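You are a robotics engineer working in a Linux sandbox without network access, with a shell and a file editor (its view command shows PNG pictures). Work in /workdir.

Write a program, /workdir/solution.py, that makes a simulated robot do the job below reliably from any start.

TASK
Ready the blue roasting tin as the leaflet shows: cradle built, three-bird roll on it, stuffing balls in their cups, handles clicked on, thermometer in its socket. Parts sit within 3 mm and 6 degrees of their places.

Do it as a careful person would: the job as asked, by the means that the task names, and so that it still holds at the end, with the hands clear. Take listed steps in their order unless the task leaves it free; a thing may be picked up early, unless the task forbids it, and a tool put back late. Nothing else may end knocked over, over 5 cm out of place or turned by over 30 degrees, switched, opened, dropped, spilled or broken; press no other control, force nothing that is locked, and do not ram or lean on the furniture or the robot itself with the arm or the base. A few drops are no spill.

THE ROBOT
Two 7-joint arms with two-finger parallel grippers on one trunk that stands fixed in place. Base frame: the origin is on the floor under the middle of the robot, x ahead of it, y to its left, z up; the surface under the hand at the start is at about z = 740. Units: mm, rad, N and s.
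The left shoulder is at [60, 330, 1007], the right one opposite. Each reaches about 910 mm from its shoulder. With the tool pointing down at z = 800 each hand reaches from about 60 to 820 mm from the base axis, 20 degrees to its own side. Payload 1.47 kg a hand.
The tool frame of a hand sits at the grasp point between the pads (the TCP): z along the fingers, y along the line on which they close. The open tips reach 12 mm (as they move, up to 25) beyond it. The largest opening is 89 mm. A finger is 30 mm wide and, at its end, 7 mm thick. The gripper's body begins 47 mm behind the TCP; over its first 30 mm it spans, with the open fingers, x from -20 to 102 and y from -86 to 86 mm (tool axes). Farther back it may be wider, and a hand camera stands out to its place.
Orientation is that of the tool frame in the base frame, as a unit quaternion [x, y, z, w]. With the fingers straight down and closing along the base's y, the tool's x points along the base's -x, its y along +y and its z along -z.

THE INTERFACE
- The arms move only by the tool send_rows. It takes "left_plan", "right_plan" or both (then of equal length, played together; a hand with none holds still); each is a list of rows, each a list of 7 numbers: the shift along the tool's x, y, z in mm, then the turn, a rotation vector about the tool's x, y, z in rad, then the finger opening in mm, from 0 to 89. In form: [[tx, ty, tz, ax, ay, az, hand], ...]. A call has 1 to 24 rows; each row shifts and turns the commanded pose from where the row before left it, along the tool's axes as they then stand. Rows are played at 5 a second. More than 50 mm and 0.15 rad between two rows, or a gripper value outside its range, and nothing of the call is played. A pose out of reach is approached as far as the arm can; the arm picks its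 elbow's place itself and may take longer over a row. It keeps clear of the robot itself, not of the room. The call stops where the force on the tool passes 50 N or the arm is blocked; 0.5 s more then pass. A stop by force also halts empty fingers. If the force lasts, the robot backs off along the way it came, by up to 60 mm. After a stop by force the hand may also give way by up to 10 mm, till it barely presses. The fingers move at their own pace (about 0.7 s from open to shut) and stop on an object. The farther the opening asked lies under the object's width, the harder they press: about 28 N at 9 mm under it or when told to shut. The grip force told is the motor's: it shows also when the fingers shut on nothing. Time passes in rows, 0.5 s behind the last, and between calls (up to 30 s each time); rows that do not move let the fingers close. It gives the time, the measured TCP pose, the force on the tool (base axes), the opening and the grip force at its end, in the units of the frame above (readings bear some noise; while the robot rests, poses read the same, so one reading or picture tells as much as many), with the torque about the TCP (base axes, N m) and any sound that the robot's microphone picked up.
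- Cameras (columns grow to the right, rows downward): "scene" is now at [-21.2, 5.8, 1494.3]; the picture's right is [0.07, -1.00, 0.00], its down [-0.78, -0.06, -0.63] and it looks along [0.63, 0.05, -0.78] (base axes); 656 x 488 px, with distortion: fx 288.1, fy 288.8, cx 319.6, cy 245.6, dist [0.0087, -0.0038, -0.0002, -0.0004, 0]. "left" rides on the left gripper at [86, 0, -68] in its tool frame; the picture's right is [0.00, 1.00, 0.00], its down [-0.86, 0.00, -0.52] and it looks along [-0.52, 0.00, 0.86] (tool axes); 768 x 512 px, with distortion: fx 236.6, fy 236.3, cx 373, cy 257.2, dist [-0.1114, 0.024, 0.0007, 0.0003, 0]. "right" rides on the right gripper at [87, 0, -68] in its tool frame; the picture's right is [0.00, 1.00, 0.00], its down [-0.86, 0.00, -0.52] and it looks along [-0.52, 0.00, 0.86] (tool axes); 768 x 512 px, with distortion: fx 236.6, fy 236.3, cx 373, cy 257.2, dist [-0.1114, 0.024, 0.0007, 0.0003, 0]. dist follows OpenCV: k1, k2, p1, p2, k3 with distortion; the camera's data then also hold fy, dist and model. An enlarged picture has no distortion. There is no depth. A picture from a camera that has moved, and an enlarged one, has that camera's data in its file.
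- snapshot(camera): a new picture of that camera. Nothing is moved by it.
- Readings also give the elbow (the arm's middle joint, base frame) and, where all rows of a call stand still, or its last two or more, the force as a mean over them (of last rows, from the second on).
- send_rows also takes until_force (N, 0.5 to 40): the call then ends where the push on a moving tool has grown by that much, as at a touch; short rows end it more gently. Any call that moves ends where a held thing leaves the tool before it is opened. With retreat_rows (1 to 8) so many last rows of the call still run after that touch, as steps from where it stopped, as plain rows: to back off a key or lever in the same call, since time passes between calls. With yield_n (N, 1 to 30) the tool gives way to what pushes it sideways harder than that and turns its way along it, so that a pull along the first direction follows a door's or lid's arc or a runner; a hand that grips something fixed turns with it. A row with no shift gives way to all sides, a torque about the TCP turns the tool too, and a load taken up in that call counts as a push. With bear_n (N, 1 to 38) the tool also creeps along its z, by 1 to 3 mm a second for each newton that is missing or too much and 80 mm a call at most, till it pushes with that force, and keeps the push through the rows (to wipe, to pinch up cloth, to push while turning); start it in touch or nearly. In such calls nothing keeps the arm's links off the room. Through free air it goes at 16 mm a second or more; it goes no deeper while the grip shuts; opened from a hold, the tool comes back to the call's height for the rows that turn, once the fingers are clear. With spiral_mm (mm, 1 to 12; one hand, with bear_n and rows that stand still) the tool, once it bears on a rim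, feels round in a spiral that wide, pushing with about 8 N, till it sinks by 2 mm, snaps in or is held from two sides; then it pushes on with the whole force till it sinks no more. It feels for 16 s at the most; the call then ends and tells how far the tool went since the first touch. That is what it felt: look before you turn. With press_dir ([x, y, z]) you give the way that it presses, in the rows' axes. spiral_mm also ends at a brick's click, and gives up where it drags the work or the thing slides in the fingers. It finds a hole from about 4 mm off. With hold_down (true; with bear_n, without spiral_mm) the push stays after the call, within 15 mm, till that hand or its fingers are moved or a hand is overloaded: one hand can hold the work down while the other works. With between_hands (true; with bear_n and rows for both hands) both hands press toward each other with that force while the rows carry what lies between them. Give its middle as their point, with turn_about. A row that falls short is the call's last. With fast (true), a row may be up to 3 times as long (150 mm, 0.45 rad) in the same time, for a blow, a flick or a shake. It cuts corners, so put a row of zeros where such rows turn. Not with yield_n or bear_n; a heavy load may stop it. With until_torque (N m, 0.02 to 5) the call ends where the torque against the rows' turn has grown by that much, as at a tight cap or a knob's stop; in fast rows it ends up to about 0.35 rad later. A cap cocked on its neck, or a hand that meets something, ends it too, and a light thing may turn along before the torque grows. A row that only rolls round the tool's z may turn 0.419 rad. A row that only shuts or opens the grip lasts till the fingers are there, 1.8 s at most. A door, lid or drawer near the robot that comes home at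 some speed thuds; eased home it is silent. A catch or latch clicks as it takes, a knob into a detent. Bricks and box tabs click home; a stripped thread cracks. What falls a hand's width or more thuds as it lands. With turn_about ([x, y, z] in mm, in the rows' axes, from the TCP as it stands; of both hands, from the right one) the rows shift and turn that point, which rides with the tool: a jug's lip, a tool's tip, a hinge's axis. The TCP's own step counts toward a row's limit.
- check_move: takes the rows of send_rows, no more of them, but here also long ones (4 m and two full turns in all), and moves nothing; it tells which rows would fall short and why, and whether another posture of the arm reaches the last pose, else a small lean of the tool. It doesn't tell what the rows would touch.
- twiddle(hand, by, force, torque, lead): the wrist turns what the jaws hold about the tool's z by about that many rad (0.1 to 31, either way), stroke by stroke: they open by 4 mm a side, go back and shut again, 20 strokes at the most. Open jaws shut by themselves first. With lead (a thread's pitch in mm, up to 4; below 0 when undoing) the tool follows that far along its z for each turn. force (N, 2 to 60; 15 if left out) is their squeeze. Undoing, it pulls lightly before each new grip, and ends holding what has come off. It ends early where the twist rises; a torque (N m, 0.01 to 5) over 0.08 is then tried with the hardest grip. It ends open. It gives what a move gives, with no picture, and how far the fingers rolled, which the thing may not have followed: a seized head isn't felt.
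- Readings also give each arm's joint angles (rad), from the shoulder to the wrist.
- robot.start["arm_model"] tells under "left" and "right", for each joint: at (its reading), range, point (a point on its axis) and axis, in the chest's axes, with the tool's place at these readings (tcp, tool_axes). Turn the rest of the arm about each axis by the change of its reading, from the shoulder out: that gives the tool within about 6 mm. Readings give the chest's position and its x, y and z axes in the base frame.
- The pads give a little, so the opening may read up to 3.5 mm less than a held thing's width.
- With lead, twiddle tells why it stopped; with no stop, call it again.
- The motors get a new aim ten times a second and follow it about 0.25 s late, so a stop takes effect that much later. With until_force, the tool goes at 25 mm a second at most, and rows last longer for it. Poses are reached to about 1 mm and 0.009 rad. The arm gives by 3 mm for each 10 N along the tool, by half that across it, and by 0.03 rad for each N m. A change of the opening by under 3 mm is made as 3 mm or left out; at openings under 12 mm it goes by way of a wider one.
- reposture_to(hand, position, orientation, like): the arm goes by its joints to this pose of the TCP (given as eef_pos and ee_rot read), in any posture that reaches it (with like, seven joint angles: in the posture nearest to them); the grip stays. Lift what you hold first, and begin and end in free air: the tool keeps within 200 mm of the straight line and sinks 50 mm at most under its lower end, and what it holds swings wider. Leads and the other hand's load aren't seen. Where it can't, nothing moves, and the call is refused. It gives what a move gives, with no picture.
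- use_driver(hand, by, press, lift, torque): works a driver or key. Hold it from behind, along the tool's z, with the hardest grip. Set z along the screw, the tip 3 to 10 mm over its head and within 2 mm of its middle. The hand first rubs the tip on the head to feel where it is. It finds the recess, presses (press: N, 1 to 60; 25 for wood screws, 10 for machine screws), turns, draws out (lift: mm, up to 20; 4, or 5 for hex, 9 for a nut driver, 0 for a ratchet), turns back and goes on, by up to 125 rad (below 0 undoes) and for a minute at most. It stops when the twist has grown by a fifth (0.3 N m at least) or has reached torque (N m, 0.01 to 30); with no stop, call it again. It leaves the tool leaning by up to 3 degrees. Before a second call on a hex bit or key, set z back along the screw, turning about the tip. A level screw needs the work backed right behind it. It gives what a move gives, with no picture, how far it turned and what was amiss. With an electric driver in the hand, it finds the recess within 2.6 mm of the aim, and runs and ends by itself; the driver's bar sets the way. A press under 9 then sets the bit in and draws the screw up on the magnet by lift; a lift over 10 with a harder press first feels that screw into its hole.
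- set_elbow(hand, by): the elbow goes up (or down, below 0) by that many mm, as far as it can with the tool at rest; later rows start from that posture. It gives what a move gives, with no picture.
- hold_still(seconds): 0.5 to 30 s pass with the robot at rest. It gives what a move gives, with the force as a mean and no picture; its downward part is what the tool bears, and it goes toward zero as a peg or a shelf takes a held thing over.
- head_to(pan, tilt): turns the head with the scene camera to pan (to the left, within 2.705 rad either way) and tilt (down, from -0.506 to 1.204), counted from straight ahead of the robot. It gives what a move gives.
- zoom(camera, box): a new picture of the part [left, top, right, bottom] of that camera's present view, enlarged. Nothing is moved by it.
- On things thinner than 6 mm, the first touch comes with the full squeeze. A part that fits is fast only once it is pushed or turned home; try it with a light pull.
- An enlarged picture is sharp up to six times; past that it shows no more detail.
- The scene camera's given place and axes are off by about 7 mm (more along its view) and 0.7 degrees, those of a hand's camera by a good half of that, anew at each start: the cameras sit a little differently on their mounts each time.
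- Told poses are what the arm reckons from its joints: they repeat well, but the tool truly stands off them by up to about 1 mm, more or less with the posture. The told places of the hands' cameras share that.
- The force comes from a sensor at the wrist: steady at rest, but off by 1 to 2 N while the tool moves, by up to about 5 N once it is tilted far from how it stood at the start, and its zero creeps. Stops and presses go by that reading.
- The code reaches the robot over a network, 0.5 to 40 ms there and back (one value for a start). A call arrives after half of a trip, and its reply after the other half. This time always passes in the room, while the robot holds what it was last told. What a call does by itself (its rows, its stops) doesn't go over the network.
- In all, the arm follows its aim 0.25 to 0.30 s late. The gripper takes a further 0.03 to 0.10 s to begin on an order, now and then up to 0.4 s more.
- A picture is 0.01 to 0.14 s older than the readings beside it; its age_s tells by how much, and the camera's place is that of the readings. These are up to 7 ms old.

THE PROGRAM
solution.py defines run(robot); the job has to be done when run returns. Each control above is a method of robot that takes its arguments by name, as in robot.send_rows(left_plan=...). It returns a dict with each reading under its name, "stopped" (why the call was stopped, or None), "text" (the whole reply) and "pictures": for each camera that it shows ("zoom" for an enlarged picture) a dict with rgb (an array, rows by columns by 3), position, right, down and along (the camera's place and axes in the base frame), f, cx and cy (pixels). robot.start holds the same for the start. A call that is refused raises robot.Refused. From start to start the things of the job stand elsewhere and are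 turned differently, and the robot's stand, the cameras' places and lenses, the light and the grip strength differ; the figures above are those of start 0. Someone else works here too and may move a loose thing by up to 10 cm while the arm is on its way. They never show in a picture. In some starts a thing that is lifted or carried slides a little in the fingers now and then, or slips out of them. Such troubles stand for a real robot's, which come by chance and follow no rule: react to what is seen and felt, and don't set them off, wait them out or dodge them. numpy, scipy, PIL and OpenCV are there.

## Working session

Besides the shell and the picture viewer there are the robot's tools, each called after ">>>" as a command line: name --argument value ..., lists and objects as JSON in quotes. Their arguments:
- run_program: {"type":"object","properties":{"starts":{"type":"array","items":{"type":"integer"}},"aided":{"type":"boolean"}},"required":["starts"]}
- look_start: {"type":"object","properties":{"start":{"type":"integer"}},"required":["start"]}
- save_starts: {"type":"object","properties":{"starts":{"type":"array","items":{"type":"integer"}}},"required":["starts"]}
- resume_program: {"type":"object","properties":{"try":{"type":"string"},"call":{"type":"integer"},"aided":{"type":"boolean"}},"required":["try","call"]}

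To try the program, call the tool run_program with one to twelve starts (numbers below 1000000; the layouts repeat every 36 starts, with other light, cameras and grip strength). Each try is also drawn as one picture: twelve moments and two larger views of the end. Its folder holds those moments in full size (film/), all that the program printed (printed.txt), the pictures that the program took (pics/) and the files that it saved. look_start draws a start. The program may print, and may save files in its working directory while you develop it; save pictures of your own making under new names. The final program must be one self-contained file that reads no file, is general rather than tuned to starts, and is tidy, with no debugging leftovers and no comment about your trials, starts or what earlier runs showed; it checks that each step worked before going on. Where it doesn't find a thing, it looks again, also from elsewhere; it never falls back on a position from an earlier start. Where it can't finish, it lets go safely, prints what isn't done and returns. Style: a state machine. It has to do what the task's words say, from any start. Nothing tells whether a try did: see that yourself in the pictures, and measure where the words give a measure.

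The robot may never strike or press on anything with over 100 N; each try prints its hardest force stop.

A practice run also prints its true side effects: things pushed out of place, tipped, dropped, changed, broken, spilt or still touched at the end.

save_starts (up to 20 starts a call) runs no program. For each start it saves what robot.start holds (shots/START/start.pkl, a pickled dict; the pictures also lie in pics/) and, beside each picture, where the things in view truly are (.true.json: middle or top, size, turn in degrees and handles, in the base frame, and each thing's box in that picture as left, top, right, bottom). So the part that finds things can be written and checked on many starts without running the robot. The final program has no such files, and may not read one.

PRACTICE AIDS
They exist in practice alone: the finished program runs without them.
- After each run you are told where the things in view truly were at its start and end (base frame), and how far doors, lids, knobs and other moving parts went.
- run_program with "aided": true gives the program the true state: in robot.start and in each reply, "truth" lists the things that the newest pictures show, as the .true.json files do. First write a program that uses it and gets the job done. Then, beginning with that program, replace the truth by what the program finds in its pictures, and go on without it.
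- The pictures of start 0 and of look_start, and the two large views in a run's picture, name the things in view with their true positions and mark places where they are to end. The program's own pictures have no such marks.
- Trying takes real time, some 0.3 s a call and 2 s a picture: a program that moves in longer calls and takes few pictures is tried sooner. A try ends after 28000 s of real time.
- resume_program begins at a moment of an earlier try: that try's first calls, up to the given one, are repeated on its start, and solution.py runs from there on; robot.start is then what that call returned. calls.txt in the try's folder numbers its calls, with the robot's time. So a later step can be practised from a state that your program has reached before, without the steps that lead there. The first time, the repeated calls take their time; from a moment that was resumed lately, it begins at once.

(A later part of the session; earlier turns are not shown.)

>>> run_program --starts '[0,1,2,5,6,8,9,11,12,15,16,17]'

```text
start 0: the program ran to its end; ended at 1260 s after 768 calls; force stops 0; side effects: none; picture: runs/027_start0/film.png
truly, at the start (base frame, mm): blue roasting tin middle [665.0, 60.0, 758.0], turned -90.0 degrees; cradle frame middle [574.0, 318.0, 791.0], turned -95.0 degrees; cradle frame middle [570.0, 270.0, 791.0], turned -95.0 degrees; cradle rod middle [710.0, 375.0, 759.0], turned -95.0 degrees; cradle rod middle [742.0, 372.0, 759.0], turned -95.0 degrees; cradle rod middle [774.0, 370.0, 759.0], turned -95.0 degrees; cradle rod middle [805.0, 367.0, 759.0], turned -95.0 degrees; cradle rod middle [837.0, 365.0, 759.0], turned -95.0 degrees; three-bird roll middle [734.0, -254.0, 772.0], turned -90.0 degrees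; stuffing ball middle [621.0, -170.0, 759.0], turned 67.0 degrees; stuffing ball middle [471.0, -71.0, 755.0], turned -67.0 degrees; stuffing ball middle [434.0, -275.0, 755.0], turned 153.0 degrees; stuffing ball middle [603.0, -287.0, 759.0], turned -13.0 degrees; stuffing ball middle [508.0, -317.0, 755.0], turned 102.0 degrees; stuffing ball middle [846.0, -225.0, 755.0], turned -126.0 degrees; stuffing ball middle [453.0, -191.0, 755.0], turned -87.0 degrees
truly, at the end (base frame, mm): blue roasting tin middle [665.0, 60.0, 758.0], turned -90.0 degrees; cradle frame middle [666.0, 155.0, 787.0], turned -90.0 degrees; cradle frame middle [666.0, -35.0, 787.0], turned -90.0 degrees; cradle rod middle [688.0, 60.0, 780.0], turned 90.0 degrees; cradle rod middle [644.0, 61.0, 780.0], turned 90.0 degrees; cradle rod middle [666.0, 61.0, 770.0], turned 90.0 degrees; cradle rod middle [708.0, 60.0, 786.0], turned 90.0 degrees; cradle rod middle [623.0, 60.0, 786.0], turned 90.0 degrees; three-bird roll middle [666.0, 60.0, 803.0], turned -90.0 degrees; stuffing ball middle [750.0, -38.0, 759.0], turned 68.0 degrees; stuffing ball middle [751.0, 26.0, 759.0], turned 38.0 degrees; stuffing ball middle [750.0, 158.0, 759.0], turned -179.0 degrees; stuffing ball middle [579.0, 28.0, 759.0], turned -28.0 degrees; stuffing ball middle [580.0, -39.0, 759.0], turned 103.0 degrees; stuffing ball middle [579.0, 161.0, 759.0], turned -143.0 degrees; stuffing ball middle [751.0, 92.0, 759.0], turned -28.0 degrees
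slid rod [ 1.1  0.  -1.5  0.  -1.3  0. ]
setback in CHECK the rod doesn't sit right
slid rod [ 0.7  0.  -1.2 -0.   0.4  0. ]
slid rod [ 1.8  0.  -0.4  0.  -0.8 -0. ]
slid roll [ 0.1 -0.   0.4 -0.  -0.2 -0. ]
setback in AIM the handle isn't where it was
setback in CHOOSE the thermometer can't be brought to its place

start 1: the program ran to its end; ended at 1081 s after 679 calls; force stops 0; side effects: none; picture: runs/027_start1/film.png
truly, at the start (base frame, mm): blue roasting tin middle [434.0, 189.0, 758.0], turned -12.0 degrees; cradle frame middle [498.0, 417.0, 791.0], turned -82.0 degrees; cradle frame middle [504.0, 370.0, 791.0], turned -82.0 degrees; cradle rod middle [610.0, 471.0, 759.0], turned -96.0 degrees; cradle rod middle [642.0, 468.0, 759.0], turned -96.0 degrees; cradle rod middle [674.0, 465.0, 759.0], turned -96.0 degrees; cradle rod middle [706.0, 462.0, 759.0], turned -96.0 degrees; cradle rod middle [738.0, 459.0, 759.0], turned -96.0 degrees; three-bird roll middle [629.0, -140.0, 772.0], turned -90.0 degrees; stuffing ball middle [786.0, -183.0, 755.0], turned -148.0 degrees; stuffing ball middle [544.0, -127.0, 759.0], turned 73.0 degrees; stuffing ball middle [373.0, -216.0, 755.0], turned -140.0 degrees; stuffing ball middle [489.0, -175.0, 759.0], turned -142.0 degrees; stuffing ball middle [376.0, -47.0, 755.0], turned 86.0 degrees; stuffing ball middle [658.0, 39.0, 755.0], turned 41.0 degrees; stuffing ball middle [347.0, -139.0, 755.0], turned 57.0 degrees
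truly, at the end (base frame, mm): blue roasting tin middle [434.0, 189.0, 758.0], turned -11.0 degrees; cradle frame middle [341.0, 208.0, 787.0], turned 169.0 degrees; cradle frame middle [528.0, 171.0, 787.0], turned 169.0 degrees; cradle rod middle [433.0, 190.0, 770.0], turned 168.0 degrees; cradle rod middle [429.0, 168.0, 780.0], turned 169.0 degrees; cradle rod middle [438.0, 211.0, 780.0], turned 169.0 degrees; cradle rod middle [425.0, 149.0, 786.0], turned 168.0 degrees; cradle rod middle [442.0, 231.0, 786.0], turned 168.0 degrees; three-bird roll middle [433.0, 190.0, 803.0], turned -11.0 degrees; stuffing ball middle [353.0, 292.0, 759.0], turned 7.0 degrees; stuffing ball middle [548.0, 254.0, 759.0], turned 16.0 degrees; stuffing ball middle [418.0, 277.0, 760.0], turned 1.0 degrees; stuffing ball middle [483.0, 266.0, 759.0], turned -53.0 degrees; stuffing ball middle [450.0, 99.0, 759.0], turned 29.0 degrees; stuffing ball middle [514.0, 85.0, 759.0], turned -30.0 degrees; stuffing ball middle [384.0, 112.0, 759.0], turned 15.0 degrees
slid rod [ 0.3 -0.   0.8 -0.  -0.8 -0. ]
slid roll [ 0.3  0.   1.4  0.  -0.8  0. ]

start 2: the program ran to its end; ended at 1052 s after 681 calls; force stops 0; side effects: none; picture: runs/027_start2/film.png
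truly, at the start (base frame, mm): blue roasting tin middle [565.0, 60.0, 758.0], turned -90.0 degrees; cradle frame middle [505.0, 301.0, 791.0], turned -86.0 degrees; cradle frame middle [509.0, 253.0, 791.0], turned -86.0 degrees; cradle rod middle [611.0, 355.0, 759.0], turned -85.0 degrees; cradle rod middle [643.0, 358.0, 759.0], turned -85.0 degrees; cradle rod middle [675.0, 361.0, 759.0], turned -85.0 degrees; cradle rod middle [707.0, 363.0, 759.0], turned -85.0 degrees; cradle rod middle [739.0, 366.0, 759.0], turned -85.0 degrees; three-bird roll middle [629.0, -240.0, 772.0], turned -90.0 degrees; stuffing ball middle [370.0, 68.0, 755.0], turned -7.0 degrees; stuffing ball middle [732.0, -185.0, 755.0], turned 10.0 degrees; stuffing ball middle [539.0, -215.0, 759.0], turned 94.0 degrees; stuffing ball middle [397.0, -317.0, 755.0], turned 36.0 degrees; stuffing ball middle [496.0, -306.0, 759.0], turned 38.0 degrees; stuffing ball middle [313.0, -100.0, 755.0], turned 112.0 degrees; stuffing ball middle [750.0, -302.0, 755.0], turned 52.0 degrees
truly, at the end (base frame, mm): blue roasting tin middle [565.0, 60.0, 758.0], turned -90.0 degrees; cradle frame middle [566.0, 155.0, 787.0], turned -90.0 degrees; cradle frame middle [565.0, -35.0, 787.0], turned -90.0 degrees; cradle rod middle [566.0, 62.0, 770.0], turned -90.0 degrees; cradle rod middle [587.0, 61.0, 780.0], turned -90.0 degrees; cradle rod middle [543.0, 61.0, 780.0], turned -90.0 degrees; cradle rod middle [607.0, 60.0, 786.0], turned -90.0 degrees; cradle rod middle [523.0, 60.0, 786.0], turned -90.0 degrees; three-bird roll middle [565.0, 60.0, 803.0], turned -90.0 degrees; stuffing ball middle [651.0, 160.0, 759.0], turned 38.0 degrees; stuffing ball middle [651.0, 94.0, 759.0],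 turned -4.0 degrees; stuffing ball middle [651.0, 26.0, 759.0], turned 77.0 degrees; stuffing ball middle [480.0, 94.0, 759.0], turned 36.0 degrees; stuffing ball middle [480.0, -38.0, 759.0], turned 37.0 degrees; stuffing ball middle [480.0, 159.0, 759.0], turned 67.0 degrees; stuffing ball middle [651.0, -39.0, 759.0], turned 52.0 degrees
slid frame [-0.3 -0.  -1.   0.  -0.8  0. ]
slid frame [-0.2 -0.  -1.1  0.  -0.9  0. ]
slid rod [ 1.1  0.   0.1  0.  -0.5 -0. ]
slid rod [ 0.3  0.  -0.8  0.   0.2  0. ]
slid rod [ 0.3  0.  -1.1  0.   0.1  0. ]

start 5: the program ran to its end; ended at 1385 s after 852 calls; force stops 0; side effects: none; picture: runs/027_start5/film.png
truly, at the start (base frame, mm): blue roasting tin middle [543.0, 64.0, 758.0], turned 90.0 degrees; cradle frame middle [503.0, 317.0, 791.0], turned -102.0 degrees; cradle frame middle [493.0, 270.0, 791.0], turned -102.0 degrees; cradle rod middle [607.0, 359.0, 759.0], turned -92.0 degrees; cradle rod middle [639.0, 358.0, 759.0], turned -92.0 degrees; cradle rod middle [671.0, 357.0, 759.0], turned -92.0 degrees; cradle rod middle [703.0, 355.0, 759.0], turned -92.0 degrees; cradle rod middle [735.0, 354.0, 759.0], turned -92.0 degrees; three-bird roll middle [633.0, -245.0, 772.0], turned -90.0 degrees; stuffing ball middle [336.0, -100.0, 755.0], turned -93.0 degrees; stuffing ball middle [342.0, -353.0, 755.0], turned -7.0 degrees; stuffing ball middle [515.0, -219.0, 759.0], turned -60.0 degrees; stuffing ball middle [474.0, -338.0, 759.0], turned 148.0 degrees; stuffing ball middle [383.0, -157.0, 755.0], turned 25.0 degrees; stuffing ball middle [310.0, -196.0, 755.0], turned 88.0 degrees; stuffing ball middle [773.0, -190.0, 755.0], turned 161.0 degrees
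truly, at the end (base frame, mm): blue roasting tin middle [543.0, 64.0, 758.0], turned 90.0 degrees; cradle frame middle [544.0, 159.0, 787.0], turned -90.0 degrees; cradle frame middle [542.0, -31.0, 787.0], turned -91.0 degrees; cradle rod middle [543.0, 65.0, 770.0], turned 90.0 degrees; cradle rod middle [565.0, 65.0, 780.0], turned 90.0 degrees; cradle rod middle [521.0, 65.0, 780.0], turned 90.0 degrees; cradle rod middle [585.0, 65.0, 786.0], turned 89.0 degrees; cradle rod middle [501.0, 65.0, 786.0], turned 89.0 degrees; three-bird roll middle [543.0, 63.0, 803.0], turned -90.0 degrees; stuffing ball middle [629.0, 163.0, 759.0], turned -34.0 degrees; stuffing ball middle [458.0, 31.0, 759.0], turned -7.0 degrees; stuffing ball middle [629.0, 31.0, 759.0], turned -74.0 degrees; stuffing ball middle [456.0, 163.0, 759.0], turned 179.0 degrees; stuffing ball middle [629.0, -35.0, 759.0], turned -5.0 degrees; stuffing ball middle [457.0, -35.0, 759.0], turned 162.0 degrees; stuffing ball middle [457.0, 98.0, 759.0], turned 145.0 degrees
slid rod [ 0.4 -0.  -0.8 -0.   0.1 -0. ]
setback in CHECK the ball doesn't sit right
setback in AIM the handle isn't where it was
setback in CHECK the thermometer doesn't sit right

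start 6: the program ran to its end; ended at 1311 s after 791 calls; force stops 0; side effects: none; picture: runs/027_start6/film.png
truly, at the start (base frame, mm): blue roasting tin middle [615.0, 110.0, 758.0], turned -90.0 degrees; cradle frame middle [497.0, 357.0, 791.0], turned -82.0 degrees; cradle frame middle [504.0, 310.0, 791.0], turned -82.0 degrees; cradle rod middle [663.0, 384.0, 759.0], turned -88.0 degrees; cradle rod middle [695.0, 386.0, 759.0], turned -88.0 degrees; cradle rod middle [727.0, 387.0, 759.0], turned -88.0 degrees; cradle rod middle [759.0, 388.0, 759.0], turned -88.0 degrees; cradle rod middle [791.0, 389.0, 759.0], turned -88.0 degrees; three-bird roll middle [701.0, -186.0, 772.0], turned -91.0 degrees; stuffing ball middle [459.0, -102.0, 755.0], turned 10.0 degrees; stuffing ball middle [772.0, -244.0, 756.0], turned 75.0 degrees; stuffing ball middle [544.0, -91.0, 759.0], turned 67.0 degrees; stuffing ball middle [800.0, -157.0, 755.0], turned -90.0 degrees; stuffing ball middle [793.0, -78.0, 755.0], turned 178.0 degrees; stuffing ball middle [372.0, -107.0, 755.0], turned -138.0 degrees; stuffing ball middle [585.0, -176.0, 759.0], turned 28.0 degrees
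truly, at the end (base frame, mm): blue roasting tin middle [615.0, 110.0, 758.0], turned -90.0 degrees; cradle frame middle [615.0, 15.0, 787.0], turned -90.0 degrees; cradle frame middle [615.0, 205.0, 787.0], turned -90.0 degrees; cradle rod middle [615.0, 111.0, 770.0], turned 90.0 degrees; cradle rod middle [637.0, 111.0, 780.0], turned 90.0 degrees; cradle rod middle [593.0, 111.0, 780.0], turned 90.0 degrees; cradle rod middle [657.0, 109.0, 786.0], turned -90.0 degrees; cradle rod middle [574.0, 111.0, 786.0], turned 90.0 degrees; three-bird roll middle [615.0, 109.0, 803.0], turned -90.0 degrees; stuffing ball middle [701.0, 77.0, 759.0], turned 55.0 degrees; stuffing ball middle [530.0, 143.0, 759.0], turned 0.0 degrees; stuffing ball middle [701.0, 143.0, 759.0], turned 52.0 degrees; stuffing ball middle [530.0, 78.0, 759.0], turned -99.0 degrees; stuffing ball middle [530.0, 209.0, 759.0], turned 133.0 degrees; stuffing ball middle [700.0, 209.0, 759.0], turned -77.0 degrees; stuffing ball middle [702.0, 11.0, 759.0], turned 21.0 degrees
slid frame [ 1.  -0.1 12.1  0.   4.   0. ]
setback in SEAT the frame doesn't go down into its place
slid frame [ 0.   0.  -4.5 -0.  -6.2 -0.1]
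slid rod [ 0.9  0.  -1.   0.  -0.4 -0. ]
slid rod [ 1.5  0.  -0.5  0.  -0.4  0. ]
slid rod [ 0.5 -0.  -1.7 -0.   0.5 -0. ]
setback in CHECK the ball doesn't sit right

start 8: the program ran to its end; ended at 1052 s after 652 calls; force stops 0; side effects: none; picture: runs/027_start8/film.png
truly, at the start (base frame, mm): blue roasting tin middle [615.0, 60.0, 758.0], turned -90.0 degrees; cradle frame middle [530.0, 301.0, 791.0], turned -86.0 degrees; cradle frame middle [534.0, 253.0, 791.0], turned -86.0 degrees; cradle rod middle [646.0, 387.0, 759.0], turned -79.0 degrees; cradle rod middle [678.0, 393.0, 759.0], turned -79.0 degrees; cradle rod middle [709.0, 399.0, 759.0], turned -79.0 degrees; cradle rod middle [741.0, 405.0, 759.0], turned -79.0 degrees; cradle rod middle [772.0, 411.0, 759.0], turned -79.0 degrees; three-bird roll middle [679.0, -240.0, 772.0], turned -90.0 degrees; stuffing ball middle [472.0, -202.0, 755.0], turned 134.0 degrees; stuffing ball middle [819.0, -177.0, 755.0], turned -91.0 degrees; stuffing ball middle [605.0, -318.0, 759.0], turned -26.0 degrees; stuffing ball middle [785.0, -127.0, 755.0], turned -171.0 degrees; stuffing ball middle [472.0, -142.0, 755.0], turned 50.0 degrees; stuffing ball middle [610.0, -184.0, 759.0], turned 138.0 degrees; stuffing ball middle [359.0, -144.0, 755.0], turned 31.0 degrees
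truly, at the end (base frame, mm): blue roasting tin middle [615.0, 60.0, 758.0], turned -90.0 degrees; cradle frame middle [615.0, -35.0, 787.0], turned -90.0 degrees; cradle frame middle [614.0, 155.0, 787.0], turned -90.0 degrees; cradle rod middle [657.0, 60.0, 786.0], turned 91.0 degrees; cradle rod middle [593.0, 60.0, 780.0], turned -90.0 degrees; cradle rod middle [637.0, 61.0, 780.0], turned -90.0 degrees; cradle rod middle [615.0, 61.0, 770.0], turned -90.0 degrees; cradle rod middle [572.0, 61.0, 786.0], turned -90.0 degrees; three-bird roll middle [615.0, 61.0, 803.0], turned -90.0 degrees; stuffing ball middle [700.0, 93.0, 759.0], turned 149.0 degrees; stuffing ball middle [529.0, 159.0, 759.0], turned -106.0 degrees; stuffing ball middle [528.0, 27.0, 759.0], turned -26.0 degrees; stuffing ball middle [529.0, 93.0, 759.0], turned 136.0 degrees; stuffing ball middle [701.0, -38.0, 759.0], turned 26.0 degrees; stuffing ball middle [701.0, 27.0, 759.0], turned 123.0 degrees; stuffing ball middle [700.0, 159.0, 759.0], turned 99.0 degrees
setback in CHECK the ball doesn't sit right

start 9: the program ran to its end; ended at 1080 s after 634 calls; force stops 0; side effects: none; picture: runs/027_start9/film.png
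truly, at the start (base frame, mm): blue roasting tin middle [488.0, 60.0, 758.0], turned 99.0 degrees; cradle frame middle [545.0, 309.0, 791.0], turned -90.0 degrees; cradle frame middle [545.0, 261.0, 791.0], turned -90.0 degrees; cradle rod middle [659.0, 340.0, 759.0], turned -94.0 degrees; cradle rod middle [691.0, 338.0, 759.0], turned -94.0 degrees; cradle rod middle [723.0, 335.0, 759.0], turned -94.0 degrees; cradle rod middle [755.0, 333.0, 759.0], turned -94.0 degrees; cradle rod middle [787.0, 331.0, 759.0], turned -94.0 degrees; three-bird roll middle [679.0, -240.0, 772.0], turned -90.0 degrees; stuffing ball middle [723.0, 30.0, 755.0], turned -119.0 degrees; stuffing ball middle [661.0, 34.0, 755.0], turned 154.0 degrees; stuffing ball middle [379.0, -206.0, 755.0], turned 24.0 degrees; stuffing ball middle [774.0, -290.0, 755.0], turned 18.0 degrees; stuffing ball middle [559.0, -275.0, 759.0], turned 9.0 degrees; stuffing ball middle [720.0, -86.0, 755.0], turned 5.0 degrees; stuffing ball middle [666.0, 110.0, 755.0], turned -24.0 degrees
truly, at the end (base frame, mm): blue roasting tin middle [488.0, 60.0, 758.0], turned 99.0 degrees; cradle frame middle [503.0, -34.0, 787.0], turned -81.0 degrees; cradle frame middle [473.0, 154.0, 787.0], turned -81.0 degrees; cradle rod middle [488.0, 61.0, 770.0], turned 99.0 degrees; cradle rod middle [509.0, 65.0, 780.0], turned 99.0 degrees; cradle rod middle [466.0, 58.0, 780.0], turned 99.0 degrees; cradle rod middle [529.0, 67.0, 786.0], turned 99.0 degrees; cradle rod middle [446.0, 55.0, 786.0], turned 99.0 degrees; three-bird roll middle [488.0, 61.0, 803.0], turned -81.0 degrees; stuffing ball middle [408.0, 15.0, 759.0], turned -80.0 degrees; stuffing ball middle [567.0, 106.0, 759.0], turned 141.0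 degrees; stuffing ball middle [578.0, 42.0, 759.0], turned 17.0 degrees; stuffing ball middle [419.0, -50.0, 759.0], turned 27.0 degrees; stuffing ball middle [589.0, -25.0, 759.0], turned 13.0 degrees; stuffing ball middle [397.0, 79.0, 759.0], turned -45.0 degrees; stuffing ball middle [557.0, 171.0, 759.0], turned 0.0 degrees
setback in CARRY the arm was stopped on its way
LOST handle [501. 228. 874.] 601
setback in CHOOSE the handle can't be brought to its place
setback in CHOOSE the handle can't be brought to its place
setback in CHOOSE the handle can't be brought to its place
setback in CHOOSE the handle can't be brought to its place
setback in CHOOSE the handle can't be brought to its place
Stopped because the handle can't be brought to its place. Not in place: 1 x handle, 1 x thermometer

start 11: the program ran to its end; ended at 1155 s after 696 calls; force stops 0; side effects: none; picture: runs/027_start11/film.png
truly, at the start (base frame, mm): blue roasting tin middle [665.0, 110.0, 758.0], turned -90.0 degrees; cradle frame middle [606.0, 398.0, 791.0], turned -87.0 degrees; cradle frame middle [608.0, 350.0, 791.0], turned -87.0 degrees; cradle rod middle [709.0, 444.0, 759.0], turned -92.0 degrees; cradle rod middle [741.0, 443.0, 759.0], turned -92.0 degrees; cradle rod middle [773.0, 442.0, 759.0], turned -92.0 degrees; cradle rod middle [804.0, 441.0, 759.0], turned -92.0 degrees; cradle rod middle [836.0, 440.0, 759.0], turned -92.0 degrees; three-bird roll middle [729.0, -190.0, 772.0], turned -90.0 degrees; stuffing ball middle [444.0, 15.0, 755.0], turned -133.0 degrees; stuffing ball middle [440.0, -148.0, 755.0], turned -20.0 degrees; stuffing ball middle [507.0, -55.0, 755.0], turned 67.0 degrees; stuffing ball middle [479.0, 145.0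, 755.0], turned -175.0 degrees; stuffing ball middle [646.0, -176.0, 759.0], turned -104.0 degrees; stuffing ball middle [849.0, -121.0, 755.0], turned -17.0 degrees; stuffing ball middle [835.0, -223.0, 755.0], turned -166.0 degrees
truly, at the end (base frame, mm): blue roasting tin middle [665.0, 110.0, 758.0], turned -90.0 degrees; cradle frame middle [666.0, 205.0, 787.0], turned -90.0 degrees; cradle frame middle [665.0, 15.0, 787.0], turned -90.0 degrees; cradle rod middle [687.0, 110.0, 780.0], turned 90.0 degrees; cradle rod middle [665.0, 110.0, 770.0], turned 90.0 degrees; cradle rod middle [643.0, 111.0, 780.0], turned -90.0 degrees; cradle rod middle [707.0, 111.0, 786.0], turned 89.0 degrees; cradle rod middle [623.0, 112.0, 786.0], turned 90.0 degrees; three-bird roll middle [665.0, 111.0, 803.0], turned -90.0 degrees; stuffing ball middle [751.0, 209.0, 759.0], turned -80.0 degrees; stuffing ball middle [579.0, 11.0, 759.0], turned 40.0 degrees; stuffing ball middle [750.0, 143.0, 759.0], turned 109.0 degrees; stuffing ball middle [751.0, 78.0, 759.0], turned -55.0 degrees; stuffing ball middle [749.0, 12.0, 759.0], turned -113.0 degrees; stuffing ball middle [579.0, 208.0, 759.0], turned -35.0 degrees; stuffing ball middle [579.0, 143.0, 759.0], turned 180.0 degrees
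slid rod [ 0.3 -0.   3.6  0.   2.   0. ]
setback in CHECK the rod doesn't sit right
slid thermometer [ 3.2  0.  -1.1  0.  -3.8  0. ]

start 12: the program ran to its end; ended at 1161 s after 734 calls; force stops 0; side effects: none; picture: runs/027_start12/film.png
truly, at the start (base frame, mm): blue roasting tin middle [565.0, 60.0, 758.0], turned -90.0 degrees; cradle frame middle [499.0, 305.0, 791.0], turned -76.0 degrees; cradle frame middle [510.0, 259.0, 791.0], turned -76.0 degrees; cradle rod middle [608.0, 389.0, 759.0], turned -98.0 degrees; cradle rod middle [640.0, 385.0, 759.0], turned -98.0 degrees; cradle rod middle [672.0, 380.0, 759.0], turned -98.0 degrees; cradle rod middle [703.0, 376.0, 759.0], turned -98.0 degrees; cradle rod middle [735.0, 371.0, 759.0], turned -98.0 degrees; three-bird roll middle [629.0, -240.0, 772.0], turned -90.0 degrees; stuffing ball middle [736.0, -144.0, 755.0], turned 82.0 degrees; stuffing ball middle [732.0, -214.0, 755.0], turned 58.0 degrees; stuffing ball middle [482.0, -314.0, 759.0], turned 108.0 degrees; stuffing ball middle [338.0, -50.0, 755.0], turned 91.0 degrees; stuffing ball middle [380.0, -370.0, 755.0], turned 115.0 degrees; stuffing ball middle [343.0, -142.0, 755.0], turned 49.0 degrees; stuffing ball middle [470.0, -219.0, 760.0], turned -32.0 degrees
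truly, at the end (base frame, mm): blue roasting tin middle [565.0, 60.0, 758.0], turned -90.0 degrees; cradle frame middle [565.0, 155.0, 787.0], turned -90.0 degrees; cradle frame middle [565.0, -35.0, 787.0], turned -90.0 degrees; cradle rod middle [524.0, 61.0, 786.0], turned -90.0 degrees; cradle rod middle [607.0, 60.0, 786.0], turned 90.0 degrees; cradle rod middle [543.0, 61.0, 780.0], turned 90.0 degrees; cradle rod middle [566.0, 61.0, 770.0], turned 90.0 degrees; cradle rod middle [587.0, 61.0, 780.0], turned 90.0 degrees; three-bird roll middle [565.0, 61.0, 803.0], turned -90.0 degrees; stuffing ball middle [649.0, 93.0, 759.0], turned 81.0 degrees; stuffing ball middle [651.0, 27.0, 759.0], turned 43.0 degrees; stuffing ball middle [651.0, -39.0, 759.0], turned 100.0 degrees; stuffing ball middle [650.0, 159.0, 759.0], turned 149.0 degrees; stuffing ball middle [480.0, 93.0, 759.0], turned 114.0 degrees; stuffing ball middle [479.0, 27.0, 759.0], turned 100.0 degrees; stuffing ball middle [480.0, 160.0, 759.0], turned -36.0 degrees
slid rod [ 0.2  0.  -0.6  0.  -1.9 -0. ]
slid roll [ 0.2  0.   0.3 -0.  -1.2  0. ]
slid roll [ 0.4  0.   0.2 -0.  -0.7  0. ]
setback in CHECK the ball doesn't sit right
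setback in CHECK the ball doesn't sit right
setback in CHECK the ball doesn't sit right
setback in CHOOSE the handle can't be brought to its place
setback in SEARCH the arm was stopped on its way
setback in CHOOSE shifting the handle doesn't bring it within reach
setback in CHOOSE shifting the handle doesn't bring it within reach
setback in CHOOSE shifting the handle doesn't bring it within reach
setback in CHOOSE shifting the handle doesn't bring it within reach
Stopped because shifting the handle doesn't bring it within reach. Not in place: 1 x handle, 1 x thermometer

start 15: the program ran to its end; ended at 1198 s after 693 calls; force stops 0; side effects: none; picture: runs/027_start15/film.png
truly, at the start (base frame, mm): blue roasting tin middle [565.0, 110.0, 758.0], turned -90.0 degrees; cradle frame middle [419.0, 368.0, 791.0], turned -87.0 degrees; cradle frame middle [422.0, 320.0, 791.0], turned -87.0 degrees; cradle rod middle [611.0, 389.0, 759.0], turned -92.0 degrees; cradle rod middle [643.0, 388.0, 759.0], turned -92.0 degrees; cradle rod middle [675.0, 387.0, 759.0], turned -92.0 degrees; cradle rod middle [707.0, 386.0, 759.0], turned -92.0 degrees; cradle rod middle [739.0, 385.0, 759.0], turned -92.0 degrees; three-bird roll middle [629.0, -190.0, 772.0], turned -90.0 degrees; stuffing ball middle [414.0, 125.0, 755.0], turned -110.0 degrees; stuffing ball middle [513.0, -99.0, 759.0], turned -82.0 degrees; stuffing ball middle [492.0, -267.0, 759.0], turned -5.0 degrees; stuffing ball middle [360.0, -186.0, 755.0], turned 137.0 degrees; stuffing ball middle [384.0, -11.0, 755.0], turned 30.0 degrees; stuffing ball middle [774.0, -144.0, 755.0], turned -53.0 degrees; stuffing ball middle [393.0, -119.0, 755.0], turned 93.0 degrees
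truly, at the end (base frame, mm): blue roasting tin middle [565.0, 110.0, 758.0], turned -90.0 degrees; cradle frame middle [566.0, 15.0, 787.0], turned -90.0 degrees; cradle frame middle [566.0, 205.0, 787.0], turned -90.0 degrees; cradle rod middle [566.0, 110.0, 770.0], turned 90.0 degrees; cradle rod middle [588.0, 112.0, 780.0], turned 90.0 degrees; cradle rod middle [544.0, 110.0, 780.0], turned 90.0 degrees; cradle rod middle [608.0, 111.0, 786.0], turned 90.0 degrees; cradle rod middle [524.0, 111.0, 786.0], turned 90.0 degrees; three-bird roll middle [566.0, 110.0, 803.0], turned -90.0 degrees; stuffing ball middle [650.0, 144.0, 759.0], turned -72.0 degrees; stuffing ball middle [649.0, 78.0, 759.0], turned -164.0 degrees; stuffing ball middle [479.0, 77.0, 759.0], turned -4.0 degrees; stuffing ball middle [480.0, 143.0, 759.0], turned 108.0 degrees; stuffing ball middle [651.0, 208.0, 759.0], turned 30.0 degrees; stuffing ball middle [480.0, 209.0, 759.0], turned -68.0 degrees; stuffing ball middle [652.0, 11.0, 759.0], turned 64.0 degrees
slid rod [ 0.3 -0.  -0.2  0.   0.6 -0. ]
setback in CHECK the ball doesn't sit right
setback in CHOOSE the thermometer can't be brought to its place
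setback in CHOOSE a thermometer is not in sight
setback in AIM the thermometer isn't where it was
setback in GRASP the thermometer isn't where it was
setback in GRASP the thermometer isn't where it was
setback in CHOOSE a thermometer is not in sight
Stopped because a thermometer is not in sight. Not in place: 1 x thermometer

start 16: the program ran to its end; ended at 1085 s after 687 calls; force stops 0; side effects: none; picture: runs/027_start16/film.png
truly, at the start (base frame, mm): blue roasting tin middle [582.0, 213.0, 758.0], turned -1.0 degrees; cradle frame middle [522.0, 419.0, 791.0], turned -90.0 degrees; cradle frame middle [522.0, 371.0, 791.0], turned -90.0 degrees; cradle rod middle [655.0, 477.0, 759.0], turned -88.0 degrees; cradle rod middle [687.0, 478.0, 759.0], turned -88.0 degrees; cradle rod middle [719.0, 480.0, 759.0], turned -88.0 degrees; cradle rod middle [751.0, 481.0, 759.0], turned -88.0 degrees; cradle rod middle [783.0, 483.0, 759.0], turned -88.0 degrees; three-bird roll middle [679.0, -140.0, 772.0], turned -90.0 degrees; stuffing ball middle [767.0, -8.0, 755.0], turned -134.0 degrees; stuffing ball middle [582.0, -109.0, 759.0], turned -105.0 degrees; stuffing ball middle [537.0, -212.0, 759.0], turned -51.0 degrees; stuffing ball middle [593.0, -58.0, 759.0], turned -6.0 degrees; stuffing ball middle [791.0, -93.0, 755.0], turned 125.0 degrees; stuffing ball middle [362.0, -130.0, 755.0], turned -167.0 degrees; stuffing ball middle [409.0, 42.0, 755.0], turned -132.0 degrees
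truly, at the end (base frame, mm): blue roasting tin middle [582.0, 213.0, 758.0], turned -1.0 degrees; cradle frame middle [487.0, 215.0, 787.0], turned 179.0 degrees; cradle frame middle [677.0, 211.0, 787.0], turned 179.0 degrees; cradle rod middle [582.0, 235.0, 780.0], turned 179.0 degrees; cradle rod middle [580.0, 191.0, 780.0], turned 179.0 degrees; cradle rod middle [581.0, 212.0, 770.0], turned 179.0 degrees; cradle rod middle [580.0, 172.0, 786.0], turned 179.0 degrees; cradle rod middle [582.0, 255.0, 786.0], turned 179.0 degrees; three-bird roll middle [582.0, 213.0, 803.0], turned -1.0 degrees; stuffing ball middle [485.0, 301.0, 759.0], turned 165.0 degrees; stuffing ball middle [683.0, 297.0, 759.0], turned -152.0 degrees; stuffing ball middle [550.0, 299.0, 759.0], turned 52.0 degrees; stuffing ball middle [678.0, 124.0, 759.0], turned -11.0 degrees; stuffing ball middle [481.0, 131.0, 759.0], turned -170.0 degrees; stuffing ball middle [617.0, 297.0, 759.0], turned -19.0 degrees; stuffing ball middle [612.0, 127.0, 759.0], turned -178.0 degrees
slid roll [-4.9 -0.   3.2 -0.   4.3 -0. ]
setback in CHECK the roll doesn't sit right
slid thermometer [ 0.5  0.   2.4 -0.  -0.   0. ]
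slid thermometer [ 2.8  0.   5.1  0.   0.6 -0. ]

start 17: the program ran to its end; ended at 1026 s after 666 calls; force stops 0; side effects: none; picture: runs/027_start17/film.png
truly, at the start (base frame, mm): blue roasting tin middle [521.0, 152.0, 758.0], turned 172.0 degrees; cradle frame middle [485.0, 389.0, 791.0], turned -60.0 degrees; cradle frame middle [509.0, 347.0, 791.0], turned -60.0 degrees; cradle rod middle [609.0, 424.0, 759.0], turned -87.0 degrees; cradle rod middle [641.0, 425.0, 759.0], turned -87.0 degrees; cradle rod middle [673.0, 427.0, 759.0], turned -87.0 degrees; cradle rod middle [705.0, 428.0, 759.0], turned -87.0 degrees; cradle rod middle [737.0, 430.0, 759.0], turned -87.0 degrees; three-bird roll middle [629.0, -140.0, 772.0], turned -90.0 degrees; stuffing ball middle [373.0, -132.0, 755.0], turned 90.0 degrees; stuffing ball middle [548.0, -55.0, 759.0], turned -78.0 degrees; stuffing ball middle [560.0, -153.0, 759.0], turned 122.0 degrees; stuffing ball middle [474.0, -231.0, 759.0], turned 176.0 degrees; stuffing ball middle [295.0, -185.0, 755.0], turned -148.0 degrees; stuffing ball middle [724.0, -147.0, 755.0], turned -97.0 degrees; stuffing ball middle [415.0, -33.0, 755.0], turned -22.0 degrees
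truly, at the end (base frame, mm): blue roasting tin middle [521.0, 152.0, 758.0], turned 172.0 degrees; cradle frame middle [427.0, 165.0, 787.0], turned 172.0 degrees; cradle frame middle [615.0, 138.0, 787.0], turned 172.0 degrees; cradle rod middle [521.0, 152.0, 770.0], turned 171.0 degrees; cradle rod middle [518.0, 130.0, 780.0], turned 172.0 degrees; cradle rod middle [523.0, 174.0, 780.0], turned 172.0 degrees; cradle rod middle [515.0, 111.0, 786.0], turned 172.0 degrees; cradle rod middle [526.0, 194.0, 786.0], turned 171.0 degrees; three-bird roll middle [521.0, 152.0, 803.0], turned -8.0 degrees; stuffing ball middle [564.0, 232.0, 759.0], turned -129.0 degrees; stuffing ball middle [608.0, 54.0, 759.0], turned 80.0 degrees; stuffing ball middle [630.0, 224.0, 759.0], turned 69.0 degrees; stuffing ball middle [435.0, 251.0, 759.0], turned -101.0 degrees; stuffing ball middle [410.0, 81.0, 759.0], turned 24.0 degrees; stuffing ball middle [476.0, 71.0, 759.0], turned -29.0 degrees; stuffing ball middle [541.0, 62.0, 759.0], turned -74.0 degrees
slid rod [ 1.3 -0.   0.1 -0.  -0.7  0. ]
slid rod [ 0.5  0.  -1.6 -0.  -0.4 -0. ]
slid rod [ 0.4 -0.  -0.3  0.   0.2 -0. ]
slid rod [ 0.6 -0.  -1.1 -0.  -0.3  0. ]
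slid rod [ 1.  -0.  -0.1 -0.  -0.5  0. ]
slid roll [ 0.4  0.   1.6 -0.  -1.2  0. ]
```

```bash
cd /workdir; python3 dev/errs2.py 027 | head -6; cat dev/lg.py | head -12; grep -n 'thermometer\|SETBACK\|searching' runs/027_start15/log.txt | cut -c1-260 | head -60
```

```text
frame 24 base [-0.  -0.1] [0.4 0.4] seat [ 0.  -0.1] [0.4 0.4] tool(net) [0.1 0.1] [0.5 0.4] max 1.0
rod 62 base [ 0.5 -0.2] [0.6 0.7] seat [ 0.4 -0.1] [0.4 0.4] tool(net) [0.  0.2] [0.7 0.5] max 3.1
roll 13 base [0.6 0.5] [0.9 0.8] seat [-0.   0.2] [0.4 0.4] tool(net) [ 0.8 -0.6] [1.  0.3] max 3.8
ball 105 base [-0.4 -0. ] [0.8 0.8] seat [0. 0.] [0.5 0.4] tool(net) [-0.3 -0.1] [0.6 0.8] max 2.6
handle 22 base [-0.1 -0.1] [0.7 0.5] seat [ 0.3 -0.2] [0.4 0.4] tool(net) [-0.5 -0. ] [0.6 0.6] max 1.5
thermometer 10 base [-0.1 -0.2] [0.5 1. ] seat [ 0.2 -0.1] [0.9 0.6] tool(net) [-0.4  0.8] [1.  0.9] max 2.8
import sys,glob,re
# lg.py RUN from to [grep]
d=sorted(glob.glob(f'/workdir/runs/{sys.argv[1]}*'))[0]
L=open(d+'/log.txt').read().split('\n')
a=int(sys.argv[2]) if len(sys.argv)>2 else 0; b=int(sys.argv[3]) if len(sys.argv)>3 else len(L)
pat=sys.argv[4] if len(sys.argv)>4 else ''
for i,l in list(enumerate(L))[a:b]:
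    if pat and not re.search(pat,l): continue
    l=re.sub(r'\s+',' ',l).replace('[ ','[').replace(' ]',']').replace(' z 0.000 0.000 1.000','').replace('-0.000','0').replace('0.000','0')
    l=re.sub(r'(left|right) joints allow[^\]]*\]','',l)
    if 'q' not in sys.argv[5:]: l=re.sub(r' q \[[^\]]*\]','',l)
    print(i,l[:330])
83:thermometer corners [0.48, 0.29, 0.29, 0.24, 0.24]
84:  found thermometer (710.4 210.9 759.4 yaw 90.0 z -0.080 0.997 0.000)
98:searching [735.27  12.1  740.  ] [19, 20, 21]
101:strays thermometer [('(664.1 185.1 743.6 yaw -179.6 z 0.966 0.014 -0.258)', 0.39), ('(701.7 180.2 755.4 yaw -178.7 z 0.996 0.044 -0.077)', 0.34), ('(552.2 -81.5 769.5 yaw 88.3 z 0.060 0.988 0.145)', 0.32), ('(635.6 -21.9 747.1 yaw -89.9 z 0.014 -0.949 0.31
1062:SETBACK the ball doesn't sit right
1710:SETBACK the thermometer can't be brought to its place
1725:searching [664.1  185.07 740.  ] [192, 193, 194]
1726:strays thermometer [('(770.4 308.9 734.5 yaw 179.8 z 1.000 -0.006 -0.020)', 0.31), ('(523.0 38.7 764.3 yaw -70.8 z 0.273 -0.960 0.063)', 0.1), ('(521.6 67.4 745.5 yaw 45.2 z -0.125 0.008 -0.992)', 0.1), ('(523.6 67.0 744.2 yaw -105.0 z -0.013 0.005 -1.000
1729:SETBACK a thermometer is not in sight
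1744:thermometer corners [0.3, 0.32, 0.27, 0.29, 0.26]
1745:  found thermometer (444.7 -300.0 760.7 yaw 37.5 z 0.779 0.568 0.264)
1759:searching [735.27  12.1  740.  ] [201, 202, 203]
1760:strays thermometer [('(703.1 182.0 756.5 yaw -178.5 z 0.994 0.053 -0.095)', 0.31), ('(673.9 172.6 750.1 yaw -5.6 z 0.997 -0.064 0.035)', 0.26), ('(671.7 115.5 749.9 yaw 179.6 z 0.999 -0.014 -0.035)', 0.25), ('(777.0 -17.6 740.3 yaw -0.5 z 1.000 -0.017 0.0
1777:searching [ 444.66 -300.02  740.  ] [204, 205, 206]
1778:strays thermometer [('(615.6 -334.4 823.2 yaw -105.1 z -0.013 -0.125 0.992)', 0.34), ('(632.2 -401.3 804.6 yaw -60.0 z 0.012 -0.055 0.998)', 0.34), ('(632.2 -401.3 804.6 yaw 142.5 z 0.012 -0.053 0.999)', 0.34), ('(632.2 -401.2 804.7 yaw -135.0 z 0.019 -0.
1781:move right thermometer (615.3 -336.7 841.1 yaw -14.9 z 0.013 0.125 -0.992) -> (565.3 -17.7 843.0 yaw 90.3 z 0.000 0.000 -1.000) True
1789:  fit thermometer (610.0 -323.6 823.8 yaw -105.1 z -0.013 -0.127 0.992) moved [-9.04 -8.24 -0.69 -0.05  0.11  0.  ] proof 0.06
1790:  fit thermometer (610.5 -325.4 826.6 yaw -105.4 z -0.019 -0.281 0.959) moved [-7.81 -7.26  2.26 -1.99  8.93  0.  ] proof 0.09
1791:SETBACK the thermometer isn't where it was
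1806:searching [ 615.57 -334.43  740.  ] [209, 210, 211]
1807:strays thermometer [('(666.9 -411.7 810.2 yaw -23.4 z -0.267 -0.020 0.964)', 0.37), ('(667.0 -411.7 810.5 yaw 134.0 z -0.260 -0.017 0.965)', 0.37), ('(666.8 -411.7 810.2 yaw 164.3 z -0.271 -0.021 0.962)', 0.37), ('(667.2 -411.7 810.6 yaw 7.7 z -0.203 0.00
1810:move right thermometer (662.1 -412.1 827.6 yaw -33.5 z 0.267 0.020 -0.964) -> (565.3 -17.7 843.0 yaw 90.3 z 0.000 0.000 -1.000) True
1818:  fit thermometer (675.1 -416.1 812.2 yaw -23.4 z -0.273 -0.023 0.962) moved [ 9.45 -0.79 -0.22  0.28 -0.27 -0.  ] proof 0.3
1819:  fit thermometer (672.2 -415.3 805.5 yaw -22.5 z -0.230 -0.151 0.962) moved [ 4.99 -1.95 -5.91  6.15  4.76 -0.  ] proof 0.39
1826:  fit thermometer (679.8 -416.3 807.1 yaw -22.5 z -0.230 -0.151 0.962) moved [7.51 2.04 0.   0.   0.   0.  ] proof 0.21
1829:SETBACK the thermometer isn't where it was
1844:searching [ 672.22 -415.31  740.  ] [215, 216, 217]
1845:strays thermometer [('(696.3 -406.0 807.0 yaw -158.3 z 0.052 0.231 0.972)', 0.33), ('(696.1 -405.8 807.1 yaw -120.6 z 0.036 0.233 0.972)', 0.33), ('(696.2 -405.8 807.2 yaw -66.8 z 0.038 0.234 0.971)', 0.33), ('(696.2 -405.8 807.2 yaw 21.8 z 0.039 0.228 0.
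1848:move right thermometer (697.2 -401.8 824.4 yaw -27.1 z -0.052 -0.231 -0.972) -> (565.3 -17.7 843.0 yaw 90.3 z 0.000 0.000 -1.000) True
1856:  fit thermometer (689.7 -410.3 806.9 yaw -158.3 z 0.049 0.234 0.971) moved [ 7.61  1.36 -1.41  0.22  0.07 -0.  ] proof 0.35
1857:  fit thermometer (693.2 -403.2 802.5 yaw -157.6 z 0.010 0.146 0.989) moved [ 1.23 -4.6  -3.88 -3.65  4.11  0.  ] proof 0.36
1864:  fit thermometer (694.0 -399.5 804.1 yaw -158.3 z 0.049 0.234 0.971) moved [-8.25 -8.63  0.    0.    0.    0.  ] proof 0.2
1867:SETBACK the thermometer isn't where it was
1882:searching [ 689.72 -410.3   740.  ] [221, 222, 223]
1883:strays thermometer [('(678.9 -390.2 786.2 yaw -51.7 z 0.010 0.238 0.971)', 0.3), ('(678.7 -390.1 786.7 yaw -135.9 z -0.002 0.250 0.968)', 0.3), ('(675.3 -394.7 785.6 yaw 119.5 z 0.278 0.092 0.956)', 0.29), ('(678.8 -391.4 784.1 yaw -90.3 z -0.142 0.072 0.
1886:SETBACK a thermometer is not in sight
```

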